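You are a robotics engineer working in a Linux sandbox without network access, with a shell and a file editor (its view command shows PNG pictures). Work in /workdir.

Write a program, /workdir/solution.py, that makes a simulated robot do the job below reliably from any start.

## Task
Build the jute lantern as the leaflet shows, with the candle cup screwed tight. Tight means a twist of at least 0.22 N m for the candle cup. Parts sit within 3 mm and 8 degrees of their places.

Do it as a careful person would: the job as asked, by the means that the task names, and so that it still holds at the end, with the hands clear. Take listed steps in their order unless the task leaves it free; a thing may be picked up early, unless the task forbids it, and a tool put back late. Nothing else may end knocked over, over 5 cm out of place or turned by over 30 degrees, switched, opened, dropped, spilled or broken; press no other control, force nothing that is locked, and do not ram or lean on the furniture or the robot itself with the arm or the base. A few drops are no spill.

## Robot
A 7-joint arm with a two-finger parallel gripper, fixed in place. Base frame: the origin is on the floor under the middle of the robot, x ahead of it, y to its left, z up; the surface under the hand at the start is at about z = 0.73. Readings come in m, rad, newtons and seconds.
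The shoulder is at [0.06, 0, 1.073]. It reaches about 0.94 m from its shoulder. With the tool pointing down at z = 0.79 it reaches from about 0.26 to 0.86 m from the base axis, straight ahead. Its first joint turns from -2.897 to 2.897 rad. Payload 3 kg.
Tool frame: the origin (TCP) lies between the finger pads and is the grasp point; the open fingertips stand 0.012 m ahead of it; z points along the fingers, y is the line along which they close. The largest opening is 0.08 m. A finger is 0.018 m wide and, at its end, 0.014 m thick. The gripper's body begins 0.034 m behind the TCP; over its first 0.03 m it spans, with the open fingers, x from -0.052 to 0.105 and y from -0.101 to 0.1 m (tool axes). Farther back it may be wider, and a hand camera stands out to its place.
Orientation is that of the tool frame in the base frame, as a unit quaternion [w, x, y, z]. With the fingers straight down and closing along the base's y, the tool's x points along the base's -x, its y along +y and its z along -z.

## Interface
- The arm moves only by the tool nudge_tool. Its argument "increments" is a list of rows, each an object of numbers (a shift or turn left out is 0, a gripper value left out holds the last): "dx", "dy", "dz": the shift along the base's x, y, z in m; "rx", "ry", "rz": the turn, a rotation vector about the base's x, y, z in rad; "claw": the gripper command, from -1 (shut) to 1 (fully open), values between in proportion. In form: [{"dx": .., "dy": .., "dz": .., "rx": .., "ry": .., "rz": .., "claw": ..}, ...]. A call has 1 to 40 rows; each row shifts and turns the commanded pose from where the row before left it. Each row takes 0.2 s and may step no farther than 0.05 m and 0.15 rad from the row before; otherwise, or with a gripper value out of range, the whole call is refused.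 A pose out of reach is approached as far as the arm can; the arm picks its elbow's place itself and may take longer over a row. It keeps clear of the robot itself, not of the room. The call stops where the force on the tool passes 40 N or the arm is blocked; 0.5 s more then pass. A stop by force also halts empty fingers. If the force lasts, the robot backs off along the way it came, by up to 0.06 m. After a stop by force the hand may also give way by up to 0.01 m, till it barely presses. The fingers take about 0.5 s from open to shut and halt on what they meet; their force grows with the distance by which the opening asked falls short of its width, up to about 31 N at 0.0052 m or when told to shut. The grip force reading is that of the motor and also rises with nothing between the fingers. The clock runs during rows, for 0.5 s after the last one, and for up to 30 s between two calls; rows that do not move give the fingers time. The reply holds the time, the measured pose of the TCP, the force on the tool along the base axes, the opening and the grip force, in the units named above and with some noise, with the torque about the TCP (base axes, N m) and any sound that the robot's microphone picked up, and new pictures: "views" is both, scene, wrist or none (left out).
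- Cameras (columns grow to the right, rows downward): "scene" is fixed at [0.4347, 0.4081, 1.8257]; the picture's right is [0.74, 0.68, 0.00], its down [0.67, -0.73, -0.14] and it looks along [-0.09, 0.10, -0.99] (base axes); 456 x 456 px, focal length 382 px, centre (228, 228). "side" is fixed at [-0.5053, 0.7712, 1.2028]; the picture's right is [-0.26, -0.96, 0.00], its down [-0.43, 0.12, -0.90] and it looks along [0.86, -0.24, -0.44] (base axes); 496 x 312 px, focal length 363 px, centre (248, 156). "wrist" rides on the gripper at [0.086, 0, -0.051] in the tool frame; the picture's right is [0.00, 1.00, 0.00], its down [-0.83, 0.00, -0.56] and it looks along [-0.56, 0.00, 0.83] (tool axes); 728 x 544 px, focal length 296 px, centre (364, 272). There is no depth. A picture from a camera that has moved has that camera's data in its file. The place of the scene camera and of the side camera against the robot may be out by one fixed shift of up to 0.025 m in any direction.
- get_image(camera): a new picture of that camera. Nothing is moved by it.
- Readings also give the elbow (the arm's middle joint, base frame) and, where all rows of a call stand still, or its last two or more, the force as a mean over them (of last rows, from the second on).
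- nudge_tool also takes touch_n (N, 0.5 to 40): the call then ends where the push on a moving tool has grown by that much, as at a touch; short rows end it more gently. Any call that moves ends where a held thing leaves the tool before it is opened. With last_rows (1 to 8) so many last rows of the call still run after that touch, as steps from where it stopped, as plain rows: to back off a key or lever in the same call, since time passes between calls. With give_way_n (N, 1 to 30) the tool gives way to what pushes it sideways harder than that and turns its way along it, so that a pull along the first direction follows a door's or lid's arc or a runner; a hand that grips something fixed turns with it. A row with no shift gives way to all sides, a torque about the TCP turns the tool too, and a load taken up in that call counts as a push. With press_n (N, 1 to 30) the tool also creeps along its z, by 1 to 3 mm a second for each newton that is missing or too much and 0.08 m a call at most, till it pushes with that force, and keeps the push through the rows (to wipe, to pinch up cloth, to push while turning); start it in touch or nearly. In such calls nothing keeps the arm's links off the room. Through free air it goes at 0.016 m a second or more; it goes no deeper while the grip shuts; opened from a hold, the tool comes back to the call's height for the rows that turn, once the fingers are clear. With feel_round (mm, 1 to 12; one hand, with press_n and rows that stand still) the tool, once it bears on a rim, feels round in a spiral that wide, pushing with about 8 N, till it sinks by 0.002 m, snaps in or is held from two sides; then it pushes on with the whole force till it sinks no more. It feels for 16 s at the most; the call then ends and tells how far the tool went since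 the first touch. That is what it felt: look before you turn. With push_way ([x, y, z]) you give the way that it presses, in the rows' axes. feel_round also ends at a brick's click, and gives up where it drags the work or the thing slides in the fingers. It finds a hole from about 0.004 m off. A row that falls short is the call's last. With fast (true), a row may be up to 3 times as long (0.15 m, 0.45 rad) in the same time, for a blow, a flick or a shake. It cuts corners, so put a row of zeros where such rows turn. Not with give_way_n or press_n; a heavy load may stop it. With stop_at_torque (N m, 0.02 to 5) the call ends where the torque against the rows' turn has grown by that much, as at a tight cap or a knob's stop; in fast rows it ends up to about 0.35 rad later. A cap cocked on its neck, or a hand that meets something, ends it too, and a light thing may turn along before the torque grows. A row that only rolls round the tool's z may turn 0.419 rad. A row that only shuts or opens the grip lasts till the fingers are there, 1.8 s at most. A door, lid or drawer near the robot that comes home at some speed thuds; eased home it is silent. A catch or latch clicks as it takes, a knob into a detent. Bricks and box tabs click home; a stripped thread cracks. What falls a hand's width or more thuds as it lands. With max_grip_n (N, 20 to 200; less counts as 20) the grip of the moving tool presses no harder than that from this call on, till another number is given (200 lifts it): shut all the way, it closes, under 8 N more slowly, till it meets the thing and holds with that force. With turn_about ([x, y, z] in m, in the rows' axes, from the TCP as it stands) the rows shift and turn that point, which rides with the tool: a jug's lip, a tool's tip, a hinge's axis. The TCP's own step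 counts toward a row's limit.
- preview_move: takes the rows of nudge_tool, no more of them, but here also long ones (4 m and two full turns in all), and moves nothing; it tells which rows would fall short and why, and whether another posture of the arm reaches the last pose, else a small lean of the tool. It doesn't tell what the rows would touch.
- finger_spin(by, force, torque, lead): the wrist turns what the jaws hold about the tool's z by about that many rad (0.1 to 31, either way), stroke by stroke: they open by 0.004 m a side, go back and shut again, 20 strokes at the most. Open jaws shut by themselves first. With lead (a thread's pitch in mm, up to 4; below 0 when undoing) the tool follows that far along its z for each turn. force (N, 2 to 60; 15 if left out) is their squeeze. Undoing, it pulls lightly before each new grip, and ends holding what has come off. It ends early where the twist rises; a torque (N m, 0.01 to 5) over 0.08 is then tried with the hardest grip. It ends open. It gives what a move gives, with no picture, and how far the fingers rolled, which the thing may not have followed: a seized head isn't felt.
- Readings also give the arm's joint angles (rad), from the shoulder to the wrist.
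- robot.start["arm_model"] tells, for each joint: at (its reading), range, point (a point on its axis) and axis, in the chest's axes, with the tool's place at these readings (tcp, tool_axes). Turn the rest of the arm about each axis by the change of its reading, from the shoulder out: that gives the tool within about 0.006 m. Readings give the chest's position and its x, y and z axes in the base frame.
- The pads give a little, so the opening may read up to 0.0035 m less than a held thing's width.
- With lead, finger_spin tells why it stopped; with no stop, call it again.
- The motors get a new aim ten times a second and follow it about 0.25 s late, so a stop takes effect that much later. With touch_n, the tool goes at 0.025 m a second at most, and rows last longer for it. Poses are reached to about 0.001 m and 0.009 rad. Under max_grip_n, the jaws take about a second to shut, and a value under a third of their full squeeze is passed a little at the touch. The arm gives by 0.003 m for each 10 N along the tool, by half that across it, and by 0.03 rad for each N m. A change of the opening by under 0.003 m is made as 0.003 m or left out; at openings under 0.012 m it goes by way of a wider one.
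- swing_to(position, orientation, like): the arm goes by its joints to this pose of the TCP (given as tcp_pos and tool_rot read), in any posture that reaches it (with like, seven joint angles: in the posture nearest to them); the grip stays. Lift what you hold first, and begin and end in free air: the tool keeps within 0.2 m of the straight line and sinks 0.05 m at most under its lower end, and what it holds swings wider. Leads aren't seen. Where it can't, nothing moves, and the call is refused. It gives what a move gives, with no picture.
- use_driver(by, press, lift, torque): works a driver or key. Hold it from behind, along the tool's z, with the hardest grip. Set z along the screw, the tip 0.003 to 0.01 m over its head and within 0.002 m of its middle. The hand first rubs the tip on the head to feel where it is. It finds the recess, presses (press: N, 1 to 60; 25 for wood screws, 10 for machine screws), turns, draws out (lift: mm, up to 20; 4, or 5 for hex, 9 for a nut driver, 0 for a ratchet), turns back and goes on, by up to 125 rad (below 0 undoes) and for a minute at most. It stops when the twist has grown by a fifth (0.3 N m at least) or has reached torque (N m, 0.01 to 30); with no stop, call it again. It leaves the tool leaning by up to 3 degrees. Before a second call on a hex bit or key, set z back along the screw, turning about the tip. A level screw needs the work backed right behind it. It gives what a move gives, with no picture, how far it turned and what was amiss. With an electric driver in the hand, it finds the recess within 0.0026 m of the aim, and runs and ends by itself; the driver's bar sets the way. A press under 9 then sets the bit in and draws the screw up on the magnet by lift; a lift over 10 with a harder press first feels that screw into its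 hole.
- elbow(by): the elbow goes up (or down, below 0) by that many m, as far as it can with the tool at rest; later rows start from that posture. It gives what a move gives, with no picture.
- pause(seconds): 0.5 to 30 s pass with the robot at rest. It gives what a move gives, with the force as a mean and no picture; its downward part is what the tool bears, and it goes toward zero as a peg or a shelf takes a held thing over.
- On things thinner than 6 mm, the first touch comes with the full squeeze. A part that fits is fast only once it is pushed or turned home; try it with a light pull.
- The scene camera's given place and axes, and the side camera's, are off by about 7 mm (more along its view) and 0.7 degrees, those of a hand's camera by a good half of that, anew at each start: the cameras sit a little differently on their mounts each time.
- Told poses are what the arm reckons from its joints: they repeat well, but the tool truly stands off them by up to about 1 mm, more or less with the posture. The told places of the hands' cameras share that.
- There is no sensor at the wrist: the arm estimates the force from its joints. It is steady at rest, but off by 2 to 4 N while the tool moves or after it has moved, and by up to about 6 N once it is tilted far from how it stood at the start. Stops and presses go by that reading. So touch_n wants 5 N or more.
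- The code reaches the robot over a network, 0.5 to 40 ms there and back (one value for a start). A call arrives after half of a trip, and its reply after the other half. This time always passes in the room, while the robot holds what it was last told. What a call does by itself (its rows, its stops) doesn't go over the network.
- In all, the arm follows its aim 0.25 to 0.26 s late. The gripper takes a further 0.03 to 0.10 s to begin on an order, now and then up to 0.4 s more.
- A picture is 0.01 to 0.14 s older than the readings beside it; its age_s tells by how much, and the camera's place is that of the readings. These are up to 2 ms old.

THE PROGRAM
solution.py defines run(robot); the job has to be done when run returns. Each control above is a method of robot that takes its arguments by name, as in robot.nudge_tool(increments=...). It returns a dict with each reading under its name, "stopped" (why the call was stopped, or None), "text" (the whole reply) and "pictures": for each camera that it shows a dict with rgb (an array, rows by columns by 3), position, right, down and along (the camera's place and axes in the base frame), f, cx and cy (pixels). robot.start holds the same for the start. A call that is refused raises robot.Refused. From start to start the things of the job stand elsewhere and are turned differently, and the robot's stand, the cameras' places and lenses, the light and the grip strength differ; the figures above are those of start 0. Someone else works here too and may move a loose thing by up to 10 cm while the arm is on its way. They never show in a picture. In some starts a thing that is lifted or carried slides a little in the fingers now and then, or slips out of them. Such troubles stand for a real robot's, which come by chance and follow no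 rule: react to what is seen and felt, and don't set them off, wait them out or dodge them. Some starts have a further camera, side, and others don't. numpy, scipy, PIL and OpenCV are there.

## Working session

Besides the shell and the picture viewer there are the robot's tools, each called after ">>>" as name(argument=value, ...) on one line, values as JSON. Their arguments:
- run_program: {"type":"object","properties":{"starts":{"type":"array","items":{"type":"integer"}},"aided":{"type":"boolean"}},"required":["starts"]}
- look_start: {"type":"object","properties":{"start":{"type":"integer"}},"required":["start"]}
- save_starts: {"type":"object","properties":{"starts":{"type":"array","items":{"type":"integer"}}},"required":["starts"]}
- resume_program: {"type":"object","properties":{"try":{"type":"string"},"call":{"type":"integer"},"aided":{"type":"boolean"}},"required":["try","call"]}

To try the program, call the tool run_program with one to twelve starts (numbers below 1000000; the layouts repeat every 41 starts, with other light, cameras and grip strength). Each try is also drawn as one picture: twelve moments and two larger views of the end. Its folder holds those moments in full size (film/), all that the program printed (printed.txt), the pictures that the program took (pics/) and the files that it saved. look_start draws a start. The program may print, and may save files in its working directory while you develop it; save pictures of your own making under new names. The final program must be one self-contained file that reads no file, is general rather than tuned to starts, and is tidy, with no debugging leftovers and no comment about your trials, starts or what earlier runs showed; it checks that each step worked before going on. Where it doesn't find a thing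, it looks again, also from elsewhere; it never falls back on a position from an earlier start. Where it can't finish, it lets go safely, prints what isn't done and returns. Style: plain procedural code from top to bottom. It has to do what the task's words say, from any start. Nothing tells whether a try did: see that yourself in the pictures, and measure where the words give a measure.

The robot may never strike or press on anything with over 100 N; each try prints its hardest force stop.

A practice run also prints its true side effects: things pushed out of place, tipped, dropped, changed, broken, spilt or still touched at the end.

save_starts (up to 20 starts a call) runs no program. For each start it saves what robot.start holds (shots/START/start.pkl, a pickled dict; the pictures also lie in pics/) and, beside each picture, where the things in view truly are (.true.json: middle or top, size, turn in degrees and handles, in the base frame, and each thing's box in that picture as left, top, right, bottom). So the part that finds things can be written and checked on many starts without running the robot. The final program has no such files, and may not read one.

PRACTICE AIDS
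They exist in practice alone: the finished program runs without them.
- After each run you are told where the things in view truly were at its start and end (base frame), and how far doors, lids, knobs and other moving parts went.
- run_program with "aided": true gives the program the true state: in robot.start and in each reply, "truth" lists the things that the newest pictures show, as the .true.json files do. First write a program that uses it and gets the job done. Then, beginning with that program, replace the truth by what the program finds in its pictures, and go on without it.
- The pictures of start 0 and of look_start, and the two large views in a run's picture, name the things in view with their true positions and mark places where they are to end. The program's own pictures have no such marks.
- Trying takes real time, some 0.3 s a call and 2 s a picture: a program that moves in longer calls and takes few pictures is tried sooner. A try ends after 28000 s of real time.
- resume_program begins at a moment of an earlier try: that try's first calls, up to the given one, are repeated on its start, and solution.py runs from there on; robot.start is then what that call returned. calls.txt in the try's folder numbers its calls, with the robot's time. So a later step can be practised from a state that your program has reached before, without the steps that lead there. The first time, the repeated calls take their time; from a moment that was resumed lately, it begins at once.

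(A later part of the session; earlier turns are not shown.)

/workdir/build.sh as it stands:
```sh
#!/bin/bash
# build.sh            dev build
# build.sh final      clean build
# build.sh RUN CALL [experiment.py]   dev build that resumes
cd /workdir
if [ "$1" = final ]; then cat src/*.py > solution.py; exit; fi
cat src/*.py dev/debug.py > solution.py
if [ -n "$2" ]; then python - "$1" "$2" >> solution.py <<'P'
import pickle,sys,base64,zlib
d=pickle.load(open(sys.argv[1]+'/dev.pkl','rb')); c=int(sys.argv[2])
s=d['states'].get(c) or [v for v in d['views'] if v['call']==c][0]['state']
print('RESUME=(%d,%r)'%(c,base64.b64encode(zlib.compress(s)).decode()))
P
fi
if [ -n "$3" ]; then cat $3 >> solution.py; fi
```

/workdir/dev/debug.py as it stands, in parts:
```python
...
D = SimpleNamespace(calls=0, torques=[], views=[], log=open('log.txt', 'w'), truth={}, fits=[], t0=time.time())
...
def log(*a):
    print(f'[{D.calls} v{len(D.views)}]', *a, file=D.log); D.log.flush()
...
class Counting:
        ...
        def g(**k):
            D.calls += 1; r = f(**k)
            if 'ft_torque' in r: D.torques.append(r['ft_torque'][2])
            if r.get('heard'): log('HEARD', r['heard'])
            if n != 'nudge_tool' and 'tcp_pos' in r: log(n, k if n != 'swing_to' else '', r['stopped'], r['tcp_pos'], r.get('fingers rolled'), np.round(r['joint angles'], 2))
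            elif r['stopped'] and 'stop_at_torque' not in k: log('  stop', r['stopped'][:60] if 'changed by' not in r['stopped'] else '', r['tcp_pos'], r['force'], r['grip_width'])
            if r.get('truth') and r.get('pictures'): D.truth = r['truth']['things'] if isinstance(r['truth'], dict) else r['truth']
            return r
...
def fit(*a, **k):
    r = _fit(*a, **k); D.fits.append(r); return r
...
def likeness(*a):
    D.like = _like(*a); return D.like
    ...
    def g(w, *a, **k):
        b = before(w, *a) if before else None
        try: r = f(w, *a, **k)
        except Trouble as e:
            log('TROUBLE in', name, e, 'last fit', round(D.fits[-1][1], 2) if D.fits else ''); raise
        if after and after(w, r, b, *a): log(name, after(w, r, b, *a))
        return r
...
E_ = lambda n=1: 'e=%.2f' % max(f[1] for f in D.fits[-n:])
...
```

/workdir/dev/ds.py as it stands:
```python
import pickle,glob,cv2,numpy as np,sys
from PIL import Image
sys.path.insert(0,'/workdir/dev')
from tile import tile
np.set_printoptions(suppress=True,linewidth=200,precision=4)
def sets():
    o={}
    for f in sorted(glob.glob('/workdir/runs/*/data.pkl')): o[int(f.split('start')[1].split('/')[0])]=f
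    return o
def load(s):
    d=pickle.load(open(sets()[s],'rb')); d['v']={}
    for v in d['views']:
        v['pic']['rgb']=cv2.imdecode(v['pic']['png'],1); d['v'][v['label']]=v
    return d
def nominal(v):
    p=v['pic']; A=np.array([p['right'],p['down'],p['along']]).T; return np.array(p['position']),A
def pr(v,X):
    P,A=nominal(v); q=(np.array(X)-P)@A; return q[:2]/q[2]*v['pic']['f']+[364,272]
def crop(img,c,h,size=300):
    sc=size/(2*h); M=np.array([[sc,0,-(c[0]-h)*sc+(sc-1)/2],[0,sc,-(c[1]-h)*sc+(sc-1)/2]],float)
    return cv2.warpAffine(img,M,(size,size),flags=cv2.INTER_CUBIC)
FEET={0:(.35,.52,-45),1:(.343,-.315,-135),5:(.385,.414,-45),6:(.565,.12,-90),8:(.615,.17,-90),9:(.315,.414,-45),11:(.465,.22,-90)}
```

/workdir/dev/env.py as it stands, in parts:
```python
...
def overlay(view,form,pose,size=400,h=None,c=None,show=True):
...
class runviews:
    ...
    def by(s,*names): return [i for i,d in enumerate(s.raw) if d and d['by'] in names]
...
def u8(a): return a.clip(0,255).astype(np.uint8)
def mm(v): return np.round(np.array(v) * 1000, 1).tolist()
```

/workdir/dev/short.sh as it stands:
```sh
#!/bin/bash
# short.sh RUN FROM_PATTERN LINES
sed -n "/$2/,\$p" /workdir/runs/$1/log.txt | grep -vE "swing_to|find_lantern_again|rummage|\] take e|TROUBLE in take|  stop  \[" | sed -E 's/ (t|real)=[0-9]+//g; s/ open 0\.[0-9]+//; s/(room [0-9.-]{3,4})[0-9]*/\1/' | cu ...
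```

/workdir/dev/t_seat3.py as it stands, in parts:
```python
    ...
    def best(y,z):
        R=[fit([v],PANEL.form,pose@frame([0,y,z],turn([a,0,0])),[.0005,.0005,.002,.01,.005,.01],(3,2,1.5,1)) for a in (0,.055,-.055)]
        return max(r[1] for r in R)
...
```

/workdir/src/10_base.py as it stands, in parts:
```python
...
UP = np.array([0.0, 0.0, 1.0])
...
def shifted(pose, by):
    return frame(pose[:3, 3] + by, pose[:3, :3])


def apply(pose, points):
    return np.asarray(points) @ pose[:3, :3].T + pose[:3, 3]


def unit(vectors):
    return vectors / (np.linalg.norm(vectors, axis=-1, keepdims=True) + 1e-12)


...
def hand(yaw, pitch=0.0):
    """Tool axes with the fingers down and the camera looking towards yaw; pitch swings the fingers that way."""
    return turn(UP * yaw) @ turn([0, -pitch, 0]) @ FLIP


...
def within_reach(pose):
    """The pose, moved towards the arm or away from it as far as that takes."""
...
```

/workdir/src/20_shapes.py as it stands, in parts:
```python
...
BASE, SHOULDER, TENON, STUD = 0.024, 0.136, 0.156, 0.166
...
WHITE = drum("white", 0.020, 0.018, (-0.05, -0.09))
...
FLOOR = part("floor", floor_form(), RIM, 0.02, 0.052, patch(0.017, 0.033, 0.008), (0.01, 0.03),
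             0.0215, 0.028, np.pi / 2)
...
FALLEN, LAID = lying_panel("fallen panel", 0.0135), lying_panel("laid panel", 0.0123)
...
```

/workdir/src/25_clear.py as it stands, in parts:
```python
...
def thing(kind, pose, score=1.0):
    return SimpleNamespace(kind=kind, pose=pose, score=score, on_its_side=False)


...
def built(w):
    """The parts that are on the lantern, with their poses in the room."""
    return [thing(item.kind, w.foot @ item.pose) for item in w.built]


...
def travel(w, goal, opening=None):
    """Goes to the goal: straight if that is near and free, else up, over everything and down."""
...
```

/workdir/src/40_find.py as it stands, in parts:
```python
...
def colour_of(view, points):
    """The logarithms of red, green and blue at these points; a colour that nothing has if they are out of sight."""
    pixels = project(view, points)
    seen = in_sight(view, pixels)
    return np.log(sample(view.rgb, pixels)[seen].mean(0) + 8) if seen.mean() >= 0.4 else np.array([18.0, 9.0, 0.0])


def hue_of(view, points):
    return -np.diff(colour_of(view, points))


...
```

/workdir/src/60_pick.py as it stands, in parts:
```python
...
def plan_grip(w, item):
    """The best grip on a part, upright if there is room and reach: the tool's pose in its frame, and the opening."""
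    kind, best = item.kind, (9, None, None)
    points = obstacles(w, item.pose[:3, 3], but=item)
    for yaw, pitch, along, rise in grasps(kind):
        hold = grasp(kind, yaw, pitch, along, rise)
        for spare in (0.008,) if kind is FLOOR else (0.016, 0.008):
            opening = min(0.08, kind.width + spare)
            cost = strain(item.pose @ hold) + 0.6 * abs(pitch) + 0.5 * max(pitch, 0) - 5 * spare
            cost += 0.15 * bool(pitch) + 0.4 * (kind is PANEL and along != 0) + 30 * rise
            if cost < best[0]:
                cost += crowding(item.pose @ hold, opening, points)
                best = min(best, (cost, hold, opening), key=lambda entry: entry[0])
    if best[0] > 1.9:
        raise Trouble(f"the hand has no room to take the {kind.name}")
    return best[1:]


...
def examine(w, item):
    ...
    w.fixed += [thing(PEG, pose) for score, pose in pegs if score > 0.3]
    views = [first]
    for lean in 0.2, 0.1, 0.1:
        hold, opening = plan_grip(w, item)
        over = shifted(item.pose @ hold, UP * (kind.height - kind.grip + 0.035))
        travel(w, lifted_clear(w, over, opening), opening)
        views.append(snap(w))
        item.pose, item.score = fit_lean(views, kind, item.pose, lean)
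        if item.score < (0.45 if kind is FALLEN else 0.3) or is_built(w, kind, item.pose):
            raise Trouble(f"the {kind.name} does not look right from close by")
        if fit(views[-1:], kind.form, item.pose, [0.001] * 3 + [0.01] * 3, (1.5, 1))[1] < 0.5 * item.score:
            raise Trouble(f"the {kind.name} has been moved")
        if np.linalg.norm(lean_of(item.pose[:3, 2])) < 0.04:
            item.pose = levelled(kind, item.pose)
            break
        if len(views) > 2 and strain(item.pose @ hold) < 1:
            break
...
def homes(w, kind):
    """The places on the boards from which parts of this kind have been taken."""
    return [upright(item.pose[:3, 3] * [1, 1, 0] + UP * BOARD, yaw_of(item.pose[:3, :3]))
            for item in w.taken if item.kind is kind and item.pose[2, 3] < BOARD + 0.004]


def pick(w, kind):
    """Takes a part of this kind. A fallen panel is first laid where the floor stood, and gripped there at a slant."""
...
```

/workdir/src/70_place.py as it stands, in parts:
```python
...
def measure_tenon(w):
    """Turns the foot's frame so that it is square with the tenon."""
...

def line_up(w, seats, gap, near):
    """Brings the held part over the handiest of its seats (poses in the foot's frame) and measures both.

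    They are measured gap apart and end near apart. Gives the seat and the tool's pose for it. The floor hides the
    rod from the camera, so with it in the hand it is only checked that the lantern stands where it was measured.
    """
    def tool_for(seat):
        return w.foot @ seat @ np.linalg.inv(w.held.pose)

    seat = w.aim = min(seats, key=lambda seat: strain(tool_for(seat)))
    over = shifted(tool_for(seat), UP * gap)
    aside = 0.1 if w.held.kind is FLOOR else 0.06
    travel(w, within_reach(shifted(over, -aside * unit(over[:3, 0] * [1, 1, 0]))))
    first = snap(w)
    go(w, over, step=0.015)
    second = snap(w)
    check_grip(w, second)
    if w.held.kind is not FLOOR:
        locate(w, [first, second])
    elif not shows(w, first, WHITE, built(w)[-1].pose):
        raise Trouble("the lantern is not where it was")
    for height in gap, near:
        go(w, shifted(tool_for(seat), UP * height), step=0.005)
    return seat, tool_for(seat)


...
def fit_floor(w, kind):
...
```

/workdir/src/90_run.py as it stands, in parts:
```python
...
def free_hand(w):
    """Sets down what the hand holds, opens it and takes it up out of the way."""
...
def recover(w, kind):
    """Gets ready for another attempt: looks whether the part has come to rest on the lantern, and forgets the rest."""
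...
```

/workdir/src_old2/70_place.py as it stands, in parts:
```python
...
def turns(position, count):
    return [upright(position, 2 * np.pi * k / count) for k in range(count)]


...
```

```bash
cd /workdir && for r in 29 70 30; do grep -E "examine candle e|True candle views|swing" runs/081_start$r/log.txt | cut -c1-220; done; dev/short.sh 081_start32 "===== 8" 22 200
cat > /tmp/t.py <<'P'
exec(open('/workdir/dev/env.py').read())
V=runviews('081_start32'); ims=[]
for i in V.by('line_up'):
    w=V.w(i)
    if w.held and w.held.kind is FLOOR and V.raw[i-1]['by']!='line_up':
        v=V[i]; pose=built(w)[-1].pose
        found,e=fit([v],WHITE.form,pose,[.0002,.0002,.002,.01,.01,0],(4,3,2,1.5,1))
        print(i,round(e,2),round(likeness(w,v,WHITE,found),2),mm(apply(found-pose,UP*.018)),hue_of(v,apply(found,WHITE.paint))-w.hue,np.exp(colour_of(v,apply(found,WHITE.paint))))
        if len(ims)<2: ims+=[cv2.resize(u8(v.rgb),(535,400)),overlay(v,WHITE.form,found)]
cv2.imwrite('/tmp/a.png',np.hstack(ims)[...,::-1])
P
python /tmp/t.py
```

```text
[433 v128] examine candle e=0.53 at [576.6, -30.7, 738.5] lean 0.0 err [-0.4, -0.7, 1.0] yaw 0.0 pitch 0 open 0.052 wrist 0.8 hold 46.0 room 2.5
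[453 v132] is_seated True candle views 1 like 1.00 e=0.56 off [0.2, -0.4, -0.5] err [-0.6, -1.0, -1.0] yaw -0.0 t=865 real=1683
[392 v109] examine candle e=0.52 at [576.8, -29.0, 734.8] lean 0.0 err [-0.2, 1.0, -2.7] yaw 0.0 pitch 0 open 0.052 wrist -2.3 hold 46.0 room -1.2000000476837158
[412 v113] is_seated True candle views 1 like 1.00 e=0.54 off [0.2, -0.4, -0.8] err [-0.4, -0.4, -1.0] yaw 0.0 t=766 real=1688
[394 v119] swing_to  None [0.2598, 0.4585, 1.1403] None [ 1.12 -0.18  0.04  2.1   0.01  1.23 -0.8 ]
[401 v121] examine candle e=0.64 at [523.9, 300.7, 737.7] lean 0.0 err [-0.1, 0.7, 0.2] yaw 0.0 pitch 20 open 0.052 wrist -0.6 hold 36.6 room 8.399999618530273
[421 v125] is_seated True candle views 1 like 1.00 e=0.46 off [-0.0, 0.5, -1.3] err [-0.3, -0.0, 0.5] yaw -0.0 t=773 real=1635
[219 v54] ===== 8 floor
[236 v62] locate e=0.40 top [385.2, 484.1, 885.2] moved [0.0, -0.5, 0.2] yaw -0.0 lean [ 0.02 -0.01]
[236 v62] measure_tenon yaw 44.5 true -45.0
[242 v64] examine floor e=0.82 at [442.5, 252.2, 737.6] lean 0.0 err [-0.5, 0.2, -0.4] yaw 0.4 pitch 0 wrist 0.1 hold 21.5 room 20.0
[254 v67] check_grip e=0.72 n=1 slide [0.1, -0.0, -0.1] twist [0.1 0.1 0. ] err [-0.6, -0.4, -0.3] yaw -0.3
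[260 v67] set_down [442.5, 252.2, 737.6] F [0.4, -0.6, -0.2] j [ 0.6  0.3  0.   2.5  0.   0.3 -1. ]
[266 v68] ===== 8 floor
[283 v76] locate e=0.41 top [385.2, 484.1, 885.1] moved [0.1, 0.1, -0.1] yaw 44.5 lean [0.02 0.02]
[283 v76] measure_tenon yaw 135.1 true -45.0
[296 v80] survey floor[441,252]91 roof[629,125]59 cup[504,329]84 candle[597,254]81 panel[680,266]82 panel[586,370]81 panel[718,300]73 panel[622,402]53
[301 v82] TROUBLE in examine the floor has been moved last fit 0.15
[307 v83] ===== 8 floor
[324 v91] locate e=0.40 top [385.2, 484.0, 885.1] moved [-0.0, -0.1, 0.0] yaw 135.1 lean [ 0.03 -0.  ]
[324 v91] measure_tenon yaw -134.5 true -45.0
[337 v95] survey floor[456,226]89 roof[629,125]58 cup[504,328]79 candle[597,254]82 panel[680,266]78 panel[586,370]78 panel[718,300]68 panel[623,404]54
[344 v97] examine floor e=0.85 at [455.8, 225.2, 737.5] lean 0.0 err [-0.2, 0.2, -0.5] yaw -0.3 pitch 0 wrist 0.2 hold 21.5 room 19.7
[356 v100] check_grip e=0.72 n=1 slide [0.1, -0.0, -0.1] twist [ 0.1  0.1 -0. ] err [-0.2, -0.5, -0.2] yaw 0.2
[362 v100] set_down [455.8, 225.2, 737.5] F [1.0, -1.1, 0.6] j [ 1.   0.4 -0.4  2.5  0.5  0.3 -1.4]
[368 v101] ===== 8 floor
[385 v109] locate e=0.40 top [385.2, 484.1, 884.9] moved [0.0, 0.2, -0.2] yaw -134.5 lean [-0.01 -0.05]
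[385 v109] measure_tenon yaw -134.4 true -45.0
[398 v113] survey floor[455,225]90 roof[629,125]59 cup[504,328]80 candle[597,254]78 panel[586,369]78 panel[680,266]75 panel[717,300]70 panel[621,404]54
66 0.58 0.0 [0.1, 0.2, -0.0] [8.8039 8.732 ] [65659969.1373     8103.0839        1.    ]
99 0.62 0.0 [0.1, 0.0, 0.3] [8.8039 8.732 ] [65659969.1373     8103.0839        1.    ]
117 0.63 0.0 [0.1, 0.0, -0.0] [8.8039 8.732 ] [65659969.1373     8103.0839        1.    ]
135 0.61 0.0 [0.1, 0.0, 1.1] [8.8039 8.732 ] [65659969.1373     8103.0839        1.    ]
153 0.59 0.0 [0.3, -0.1, 1.0] [8.8039 8.732 ] [65659969.1373     8103.0839        1.    ]
171 0.63 0.0 [0.0, -0.1, -0.1] [8.8039 8.732 ] [65659969.1373     8103.0839        1.    ]
189 0.59 0.0 [0.3, -0.1, 1.0] [8.8039 8.732 ] [65659969.1373     8103.0839        1.    ]
```

View /tmp/a.png

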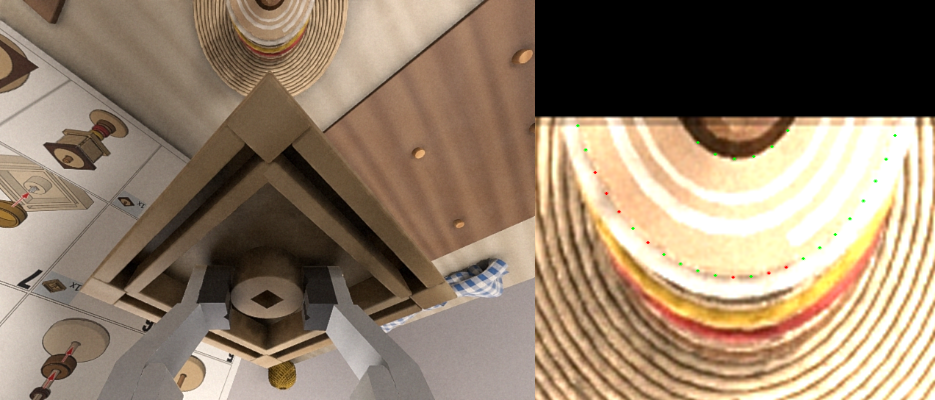

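```bash
cd /workdir && python - <<'P'
p='src/70_place.py'; s=open(p).read()
def rep(a,b):
    global s
    assert s.count(a)==1,a
    s=s.replace(a,b)
rep('''def line_up(w, seats, gap, near):''','''def beside(w, over):
    """A pose level with this one from which the camera sees the lantern past the part in the hand."""
    if w.held.kind is not FLOOR:
        return shifted(over, -0.06 * unit(over[:3, 0] * [1, 1, 0]))
    way = apply(w.foot, UP * SHOULDER) - (over @ w.mount)[:3, 3]
    sights = [over[:3, :3] @ [-0.1, side * 0.42, 1] for side in (-1, 1)]
    return min((shifted(over, way - sight * way[2] / sight[2]) for sight in sights), key=strain)


def line_up(w, seats, gap, near):''')
rep('''    aside = 0.1 if w.held.kind is FLOOR else 0.06
    travel(w, within_reach(shifted(over, -aside * unit(over[:3, 0] * [1, 1, 0]))))
''','''    travel(w, within_reach(beside(w, over)))
''')
open(p,'w').write(s)
P
cat > dev/floorx.py <<'P'

def experiment(w):
    global grasps
    _g = grasps
    measure_tenon(w)
    for n, pitch in enumerate((0, 0, 0.35, -0.35, -0.5, 0.2)):
        grasps = lambda k: [g for g in _g(k) if g[1] == pitch and round(g[0] / (np.pi / 4)) % 2 == (n != 0)]
        try:
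            pick(w, FLOOR)
            line_up(w, turns(UP * SHOULDER, 4), 0.06, STUD - SHOULDER + 0.004)
            log('OK', pitch, E_(), D.like, len(D.views) - 1)
        except Trouble as e: log('BAD', pitch, e)
        keep = w.loose; free_hand(w); w.loose = [thing(FLOOR, homes(w, FLOOR)[-1])] + [i for i in keep if i.kind is not FLOOR]
    grasps = _g
    fit_floor(w, FLOOR)
P
./build.sh runs/081_start32 219 dev/floorx.py
python - <<'P'
import re,glob,collections
M=collections.defaultdict(list)
for f in glob.glob('/workdir/runs/0[5-8]*/log.txt'):
    if f.split('/')[-2][:3]<'058': continue
    for l in open(f):
        m=re.search(r'\] examine (.*?) e=([\d.]+)',l)
        if m: M['examine '+m[1]].append(float(m[2]))
        m=re.search(r'is_seated True (.*?) views (\d) like ([\d.]+) e=([\d.]+)',l)
        if m: M['seat e '+m[1]].append(float(m[4])); M['seat like '+m[1]].append(float(m[3])); M['views '+m[1]].append(-int(m[2]))
        m=re.search(r'\] (locate|get_bearings) e=([\d.]+)',l)
        if m: M[m[1]].append(float(m[2]))
for k in sorted(M): print(k,len(M[k]),sorted(M[k])[:3],sorted(M[k])[len(M[k])//2])
P
```

```text
examine brown drum 21 [0.64, 0.65, 0.66] 0.75
examine candle 18 [0.49, 0.52, 0.52] 0.62
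examine candle cup 19 [0.7, 0.71, 0.71] 0.75
examine fallen panel 52 [0.59, 0.62, 0.65] 0.75
examine floor 28 [0.79, 0.79, 0.8] 0.86
examine laid panel 29 [0.69, 0.72, 0.72] 0.77
examine panel 127 [0.31, 0.32, 0.36] 0.61
examine red drum 22 [0.44, 0.67, 0.69] 0.76
examine roof 42 [0.43, 0.43, 0.43] 0.49
examine walnut disc 46 [0.33, 0.55, 0.58] 0.66
examine white drum 22 [0.62, 0.64, 0.66] 0.72
examine yellow drum 28 [0.42, 0.55, 0.55] 0.66
get_bearings 28 [0.45, 0.46, 0.47] 0.51
locate 354 [0.34, 0.37, 0.37] 0.71
seat e brown drum 15 [0.54, 0.58, 0.63] 0.64
seat e candle 18 [0.4, 0.43, 0.43] 0.5
seat e candle cup 36 [0.59, 0.66, 0.7] 0.77
seat e floor 21 [0.83, 0.86, 0.86] 0.89
seat e panel 96 [0.14, 0.16, 0.16] 0.38
seat e red drum 15 [0.61, 0.62, 0.64] 0.67
seat e roof 32 [0.41, 0.47, 0.47] 0.6
seat e walnut disc 45 [0.39, 0.43, 0.44] 0.52
seat e white drum 15 [0.53, 0.57, 0.6] 0.67
seat e yellow drum 15 [0.58, 0.59, 0.59] 0.62
seat like brown drum 15 [0.86, 0.91, 0.96] 0.97
seat like candle 18 [0.99, 0.99, 1.0] 1.0
seat like candle cup 36 [0.72, 0.77, 0.84] 1.0
seat like floor 21 [0.82, 0.95, 0.98] 1.0
seat like panel 96 [0.0, 0.0, 0.0] 0.84
seat like red drum 15 [0.92, 0.94, 0.94] 0.98
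seat like roof 32 [0.92, 0.95, 0.99] 1.0
seat like walnut disc 45 [0.17, 0.19, 0.23] 0.72
seat like white drum 15 [0.92, 0.94, 0.94] 0.98
seat like yellow drum 15 [0.94, 0.96, 0.96] 0.98
views brown drum 15 [-1, -1, -1] -1
views candle 18 [-1, -1, -1] -1
views candle cup 36 [-1, -1, -1] -1
views floor 21 [-1, -1, -1] -1
views panel 96 [-3, -2, -2] -1
views red drum 15 [-1, -1, -1] -1
views roof 32 [-1, -1, -1] -1
views walnut disc 45 [-1, -1, -1] -1
views white drum 15 [-1, -1, -1] -1
views yellow drum 15 [-1, -1, -1] -1
```

>>> resume_program(try="081_start32", call=219, aided=true)

```text
start 32: the program ran to its end; ended at 658 s after 146 calls; force stops 0; side effects: none; picture: runs/082_start32/film.png
truly, at the start (base frame, m): wound drum middle [0.286, 0.714, 0.749], turned 68.0 degrees; walnut disc middle [0.129, 0.576, 0.743], turned 130.0 degrees; wound drum middle [0.153, 0.665, 0.749], turned 61.0 degrees; walnut disc middle [0.077, 0.6, 0.743], turned -81.0 degrees; wound drum middle [0.186, 0.799, 0.748], turned 65.0 degrees; walnut disc middle [0.007, 0.677, 0.743], turned 168.0 degrees; wound drum middle [0.086, 0.744, 0.747], turned 123.0 degrees; slotted lantern floor middle [0.443, 0.252, 0.748], turned -48.0 degrees; battery candle middle [0.597, 0.254, 0.764], turned 75.0 degrees; wound shade panel middle [0.586, 0.37, 0.783], turned -48.0 degrees; wound shade panel middle [0.623, 0.403, 0.783], turned -48.0 degrees; wound shade panel middle [0.681, 0.266, 0.783], turned -48.0 degrees; wound shade panel middle [0.718, 0.3, 0.783], turned -48.0 degrees; lantern roof middle [0.63, 0.125, 0.756], turned -11.0 degrees; candle cup middle [0.505, 0.328, 0.75], turned 60.0 degrees; drum board middle [0.165, 0.651, 0.737], turned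 -47.0 degrees
truly, at the end (base frame, m): wound drum middle [0.385, 0.485, 0.765], turned 92.0 degrees; walnut disc middle [0.385, 0.484, 0.843], turned 107.0 degrees; wound drum middle [0.385, 0.484, 0.797], turned 38.0 degrees; walnut disc middle [0.385, 0.485, 0.781], turned -103.0 degrees; wound drum middle [0.386, 0.484, 0.828], turned 88.0 degrees; walnut disc middle [0.385, 0.484, 0.813], turned 145.0 degrees; wound drum middle [0.386, 0.484, 0.857], turned 100.0 degrees; slotted lantern floor middle [0.463, 0.218, 0.748], turned -48.0 degrees; battery candle middle [0.597, 0.254, 0.764], turned 75.0 degrees; wound shade panel middle [0.586, 0.37, 0.783], turned -48.0 degrees; wound shade panel middle [0.623, 0.403, 0.783], turned -48.0 degrees; wound shade panel middle [0.681, 0.266, 0.783], turned -48.0 degrees; wound shade panel middle [0.718, 0.3, 0.783], turned -48.0 degrees; lantern roof middle [0.63, 0.125, 0.756], turned -11.0 degrees; candle cup middle [0.505, 0.328, 0.75], turned 60.0 degrees; shade board middle [0.571, 0.261, 0.739], turned -48.0 degrees
ng beside the {item.kind.name}")
<run_path>.Trouble: the fingers touched something beside the floor
```

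```bash
cd /workdir && cut -c1-190 runs/082_start32/log.txt | head -70
```

```text
[236 v8] locate e=0.38 top [385.1, 484.2, 884.9] moved [-0.0, -0.3, -0.1] yaw 0.0 lean [-0.02  0.03]
[236 v8] measure_tenon yaw 45.9 true -45.0
[242 v10] examine floor e=0.87 at [442.5, 252.3, 737.6] lean 0.0 err [-0.5, 0.3, -0.4] yaw 0.4 pitch 0 open 0.036 wrist -0.6 hold 21.5 room 20.0
[248 v11] take e=0.70 bias [0.1, 0.1, -0.0] width 27.1 f 27.8 inhand [0.4, 0.5, 21.0] j [ 0.6  0.4 -0.   2.5  0.1  0.3 -0.2]
[254 v13] check_grip e=0.72 n=1 slide [-0.1, -0.1, 0.1] twist [-0.  0. -0.] err [-0.6, -0.9, -0.6] yaw -0.2
[256 v13] OK 0 e=0.78 0.9995672256678182 12
[262 v13] set_down [442.5, 252.3, 737.6] F [0.7, -0.4, 0.2] j [ 0.7  0.4 -0.1  2.5  0.1  0.3 -0.2]
[270 v15] examine floor e=0.83 at [443.1, 252.7, 737.6] lean 0.0 err [0.1, -0.3, -0.4] yaw 0.3 pitch 0 open 0.036 wrist 0.1 hold 21.5 room 20.0
[276 v16] take e=0.74 bias [0.2, 0.2, -0.3] width 27.5 f 28.6 inhand [-0.3, 0.4, 21.9] j [ 0.7  0.4 -0.1  2.5  0.1  0.3 -1. ]
[282 v18] check_grip e=0.73 n=1 slide [0.1, -0.1, -0.1] twist [0.1 0.1 0. ] err [0.1, -0.5, -1.0] yaw -0.1
[284 v18] OK 0 e=0.73 0.9977866042349736 17
[288 v18]   stop  [0.444, 0.2528, 0.7595] [-1.2, -1.0, 1.1] 0.0275
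[290 v18] set_down [443.1, 252.7, 737.6] F [1.0, -0.3, 0.5] j [ 0.7  0.4 -0.1  2.5  0.1  0.3 -1. ]
[298 v20] TROUBLE in examine the floor has been moved last fit 0.16
[298 v20] TROUBLE in take the floor has been moved last fit 0.16
[298 v20] BAD 0.35 the floor has been moved
[306 v22] examine floor e=0.35 at [451.2, 231.3, 737.6] lean 0.0 err [-11.8, 12.3, -0.4] yaw 0.3 pitch 20 open 0.036 wrist 0.2 hold 24.1 room 19.299999237060547
[308 v22]   stop  [0.4508, 0.2336, 0.7705] [0.4, -0.1, 2.6] 0.0363
[310 v22]   stop  [0.4496, 0.234, 0.7706] [0.0, 0.6, 2.4] 0.0361
[312 v22]   stop  [0.4526, 0.2344, 0.7704] [0.4, 0.3, 1.9] 0.0363
[312 v22] TROUBLE in take the fingers touched something beside the floor last fit 0.36
[312 v22] BAD -0.35 the fingers touched something beside the floor
[322 v24] examine floor e=0.35 at [451.0, 231.8, 737.8] lean 0.0 err [-12.0, 12.8, -0.2] yaw 0.4 pitch 29 open 0.036 wrist -1.4 hold 24.8 room 11.199999809265137
[324 v24]   stop  [0.4555, 0.2318, 0.7729] [0.3, -1.1, 1.9] 0.0361
[326 v24]   stop  [0.4553, 0.2336, 0.7729] [1.6, 0.5, 2.3] 0.0361
[328 v24]   stop  [0.4547, 0.2305, 0.7728] [0.7, 0.2, 2.9] 0.0363
[328 v24] TROUBLE in take the fingers touched something beside the floor last fit 0.33
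[328 v24] BAD -0.5 the fingers touched something beside the floor
[334 v25] TROUBLE in examine the hand has no room to take the floor last fit 0.17
[334 v25] TROUBLE in take the hand has no room to take the floor last fit 0.17
[334 v25] BAD 0.2 the hand has no room to take the floor
[353 v33] locate e=0.42 top [385.2, 484.2, 884.9] moved [0.1, -0.0, 0.0] yaw 45.9 lean [-0.01  0.02]
[353 v33] measure_tenon yaw 44.0 true -45.0
[359 v35] examine floor e=0.36 at [450.8, 231.8, 737.5] lean 0.0 err [-12.2, 12.8, -0.5] yaw 0.2 pitch 0 open 0.036 wrist -0.6 hold 21.5 room 1.0
[361 v35]   stop  [0.4512, 0.232, 0.7701] [1.5, -0.7, 1.8] 0.0361
[363 v35]   stop  [0.4504, 0.2328, 0.7699] [-0.3, -0.2, 0.2] 0.0361
[365 v35]   stop  [0.4518, 0.2314, 0.7701] [1.2, -0.4, 1.7] 0.0361
[365 v35] TROUBLE in take the fingers touched something beside the floor last fit 0.4
[365 v35] ng beside the {item.kind.name}")
<run_path>.Trouble: the fingers touched something beside the floor
```

```bash
cd /workdir && python - <<'P'
p='src/60_pick.py'; s=open(p).read()
def rep(a,b):
    global s
    assert s.count(a)==1,a
    s=s.replace(a,b)
rep("(0.45 if kind is FALLEN else 0.3)","(0.45 if kind is FALLEN or kind is FLOOR else 0.3)")
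rep('''    if best[0] > 1.9:
''','''    if best[0] > 1.9:
        w.fixed = []  # to be seen and felt anew
''')
open(p,'w').write(s)
p='dev/floorx.py'; s=open(p).read()
rep("(0, 0, 0.35, -0.35, -0.5, 0.2)","(-0.2, 0.35, -0.35, -0.5, 0.2)")
rep("except Trouble as e: log('BAD', pitch, e)","except Trouble as e: log('BAD', pitch, e); recover(w, FLOOR); continue")
open(p,'w').write(s)
P
./build.sh runs/081_start32 219 dev/floorx.py
```

```text
(no output)
```

>>> resume_program(try="081_start32", call=219, aided=true)

```text
start 32: the program ran to its end; ended at 787 s after 211 calls; force stops 0; side effects: none; picture: runs/083_start32/film.png
truly, at the start (base frame, m): wound drum middle [0.286, 0.714, 0.749], turned 68.0 degrees; walnut disc middle [0.129, 0.576, 0.743], turned 130.0 degrees; wound drum middle [0.153, 0.665, 0.749], turned 61.0 degrees; walnut disc middle [0.077, 0.6, 0.743], turned -81.0 degrees; wound drum middle [0.186, 0.799, 0.748], turned 65.0 degrees; walnut disc middle [0.007, 0.677, 0.743], turned 168.0 degrees; wound drum middle [0.086, 0.744, 0.747], turned 123.0 degrees; slotted lantern floor middle [0.443, 0.252, 0.748], turned -48.0 degrees; battery candle middle [0.597, 0.254, 0.764], turned 75.0 degrees; wound shade panel middle [0.586, 0.37, 0.783], turned -48.0 degrees; wound shade panel middle [0.623, 0.403, 0.783], turned -48.0 degrees; wound shade panel middle [0.681, 0.266, 0.783], turned -48.0 degrees; wound shade panel middle [0.718, 0.3, 0.783], turned -48.0 degrees; lantern roof middle [0.63, 0.125, 0.756], turned -11.0 degrees; candle cup middle [0.505, 0.328, 0.75], turned 60.0 degrees; drum board middle [0.165, 0.651, 0.737], turned -47.0 degrees
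truly, at the end (base frame, m): wound drum middle [0.385, 0.485, 0.765], turned 92.0 degrees; walnut disc middle [0.385, 0.485, 0.842], turned 107.0 degrees; wound drum middle [0.385, 0.484, 0.797], turned 38.0 degrees; wound drum middle [0.386, 0.484, 0.828], turned 88.0 degrees; walnut disc middle [0.385, 0.484, 0.813], turned 145.0 degrees; wound drum middle [0.386, 0.484, 0.856], turned 100.0 degrees; slotted lantern floor middle [0.385, 0.484, 0.875], turned -45.0 degrees; battery candle middle [0.597, 0.254, 0.764], turned 75.0 degrees; wound shade panel middle [0.586, 0.37, 0.783], turned -48.0 degrees; wound shade panel middle [0.623, 0.403, 0.783], turned -48.0 degrees; wound shade panel middle [0.681, 0.266, 0.783], turned -48.0 degrees; wound shade panel middle [0.718, 0.3, 0.783], turned -48.0 degrees; lantern roof middle [0.63, 0.125, 0.756], turned -11.0 degrees; candle cup middle [0.505, 0.328, 0.75], turned 60.0 degrees; lantern foot middle [0.385, 0.484, 0.813], turned -45.0 degrees; leaflet middle [0.577, 0.667, 0.863], turned -43.0 degrees
```

```bash
cd /workdir && grep -E "OK|BAD|insert|is_seated|TROUBLE" runs/083_start32/log.txt | cut -c1-190
```

```text
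[256 v13] OK -0.2 e=0.78 0.9996326994014472 12
[284 v18] OK 0.35 e=0.66 0.9926048825036614 17
[298 v20] TROUBLE in examine the floor has been moved last fit 0.13
[298 v20] TROUBLE in take the floor has been moved last fit 0.13
[298 v20] BAD -0.35 the floor has been moved
[311 v24] is_seated False floor views 3 like 0.65 e=0.12 off [-0.1, -0.2, -2.3] err [-75.8, 265.0, 127.0] yaw 2.0 t=556 real=113
[350 v37] OK -0.5 e=0.65 0.9992149862312592 36
[378 v42] OK 0.2 e=0.72 0.9998382850716264 41
[426 v55] insert calls 2 off [-0.1, 0.1, 2.0] F [-1.0, -0.9, 5.7]
[430 v56] is_seated True floor views 1 like 0.96 e=0.88 off [0.0, -0.1, -0.1] err [0.2, 0.0, 0.1] yaw -0.2 t=787 real=318
```

```bash
cd /workdir && ./build.sh final && python -c "import solution" && awk 'length>120' solution.py; rm -rf src_old9; cp -r src src_old9; md5sum solution.py
```

```text
69451116d41a63c95af58d2438ca7d4b  solution.py
```

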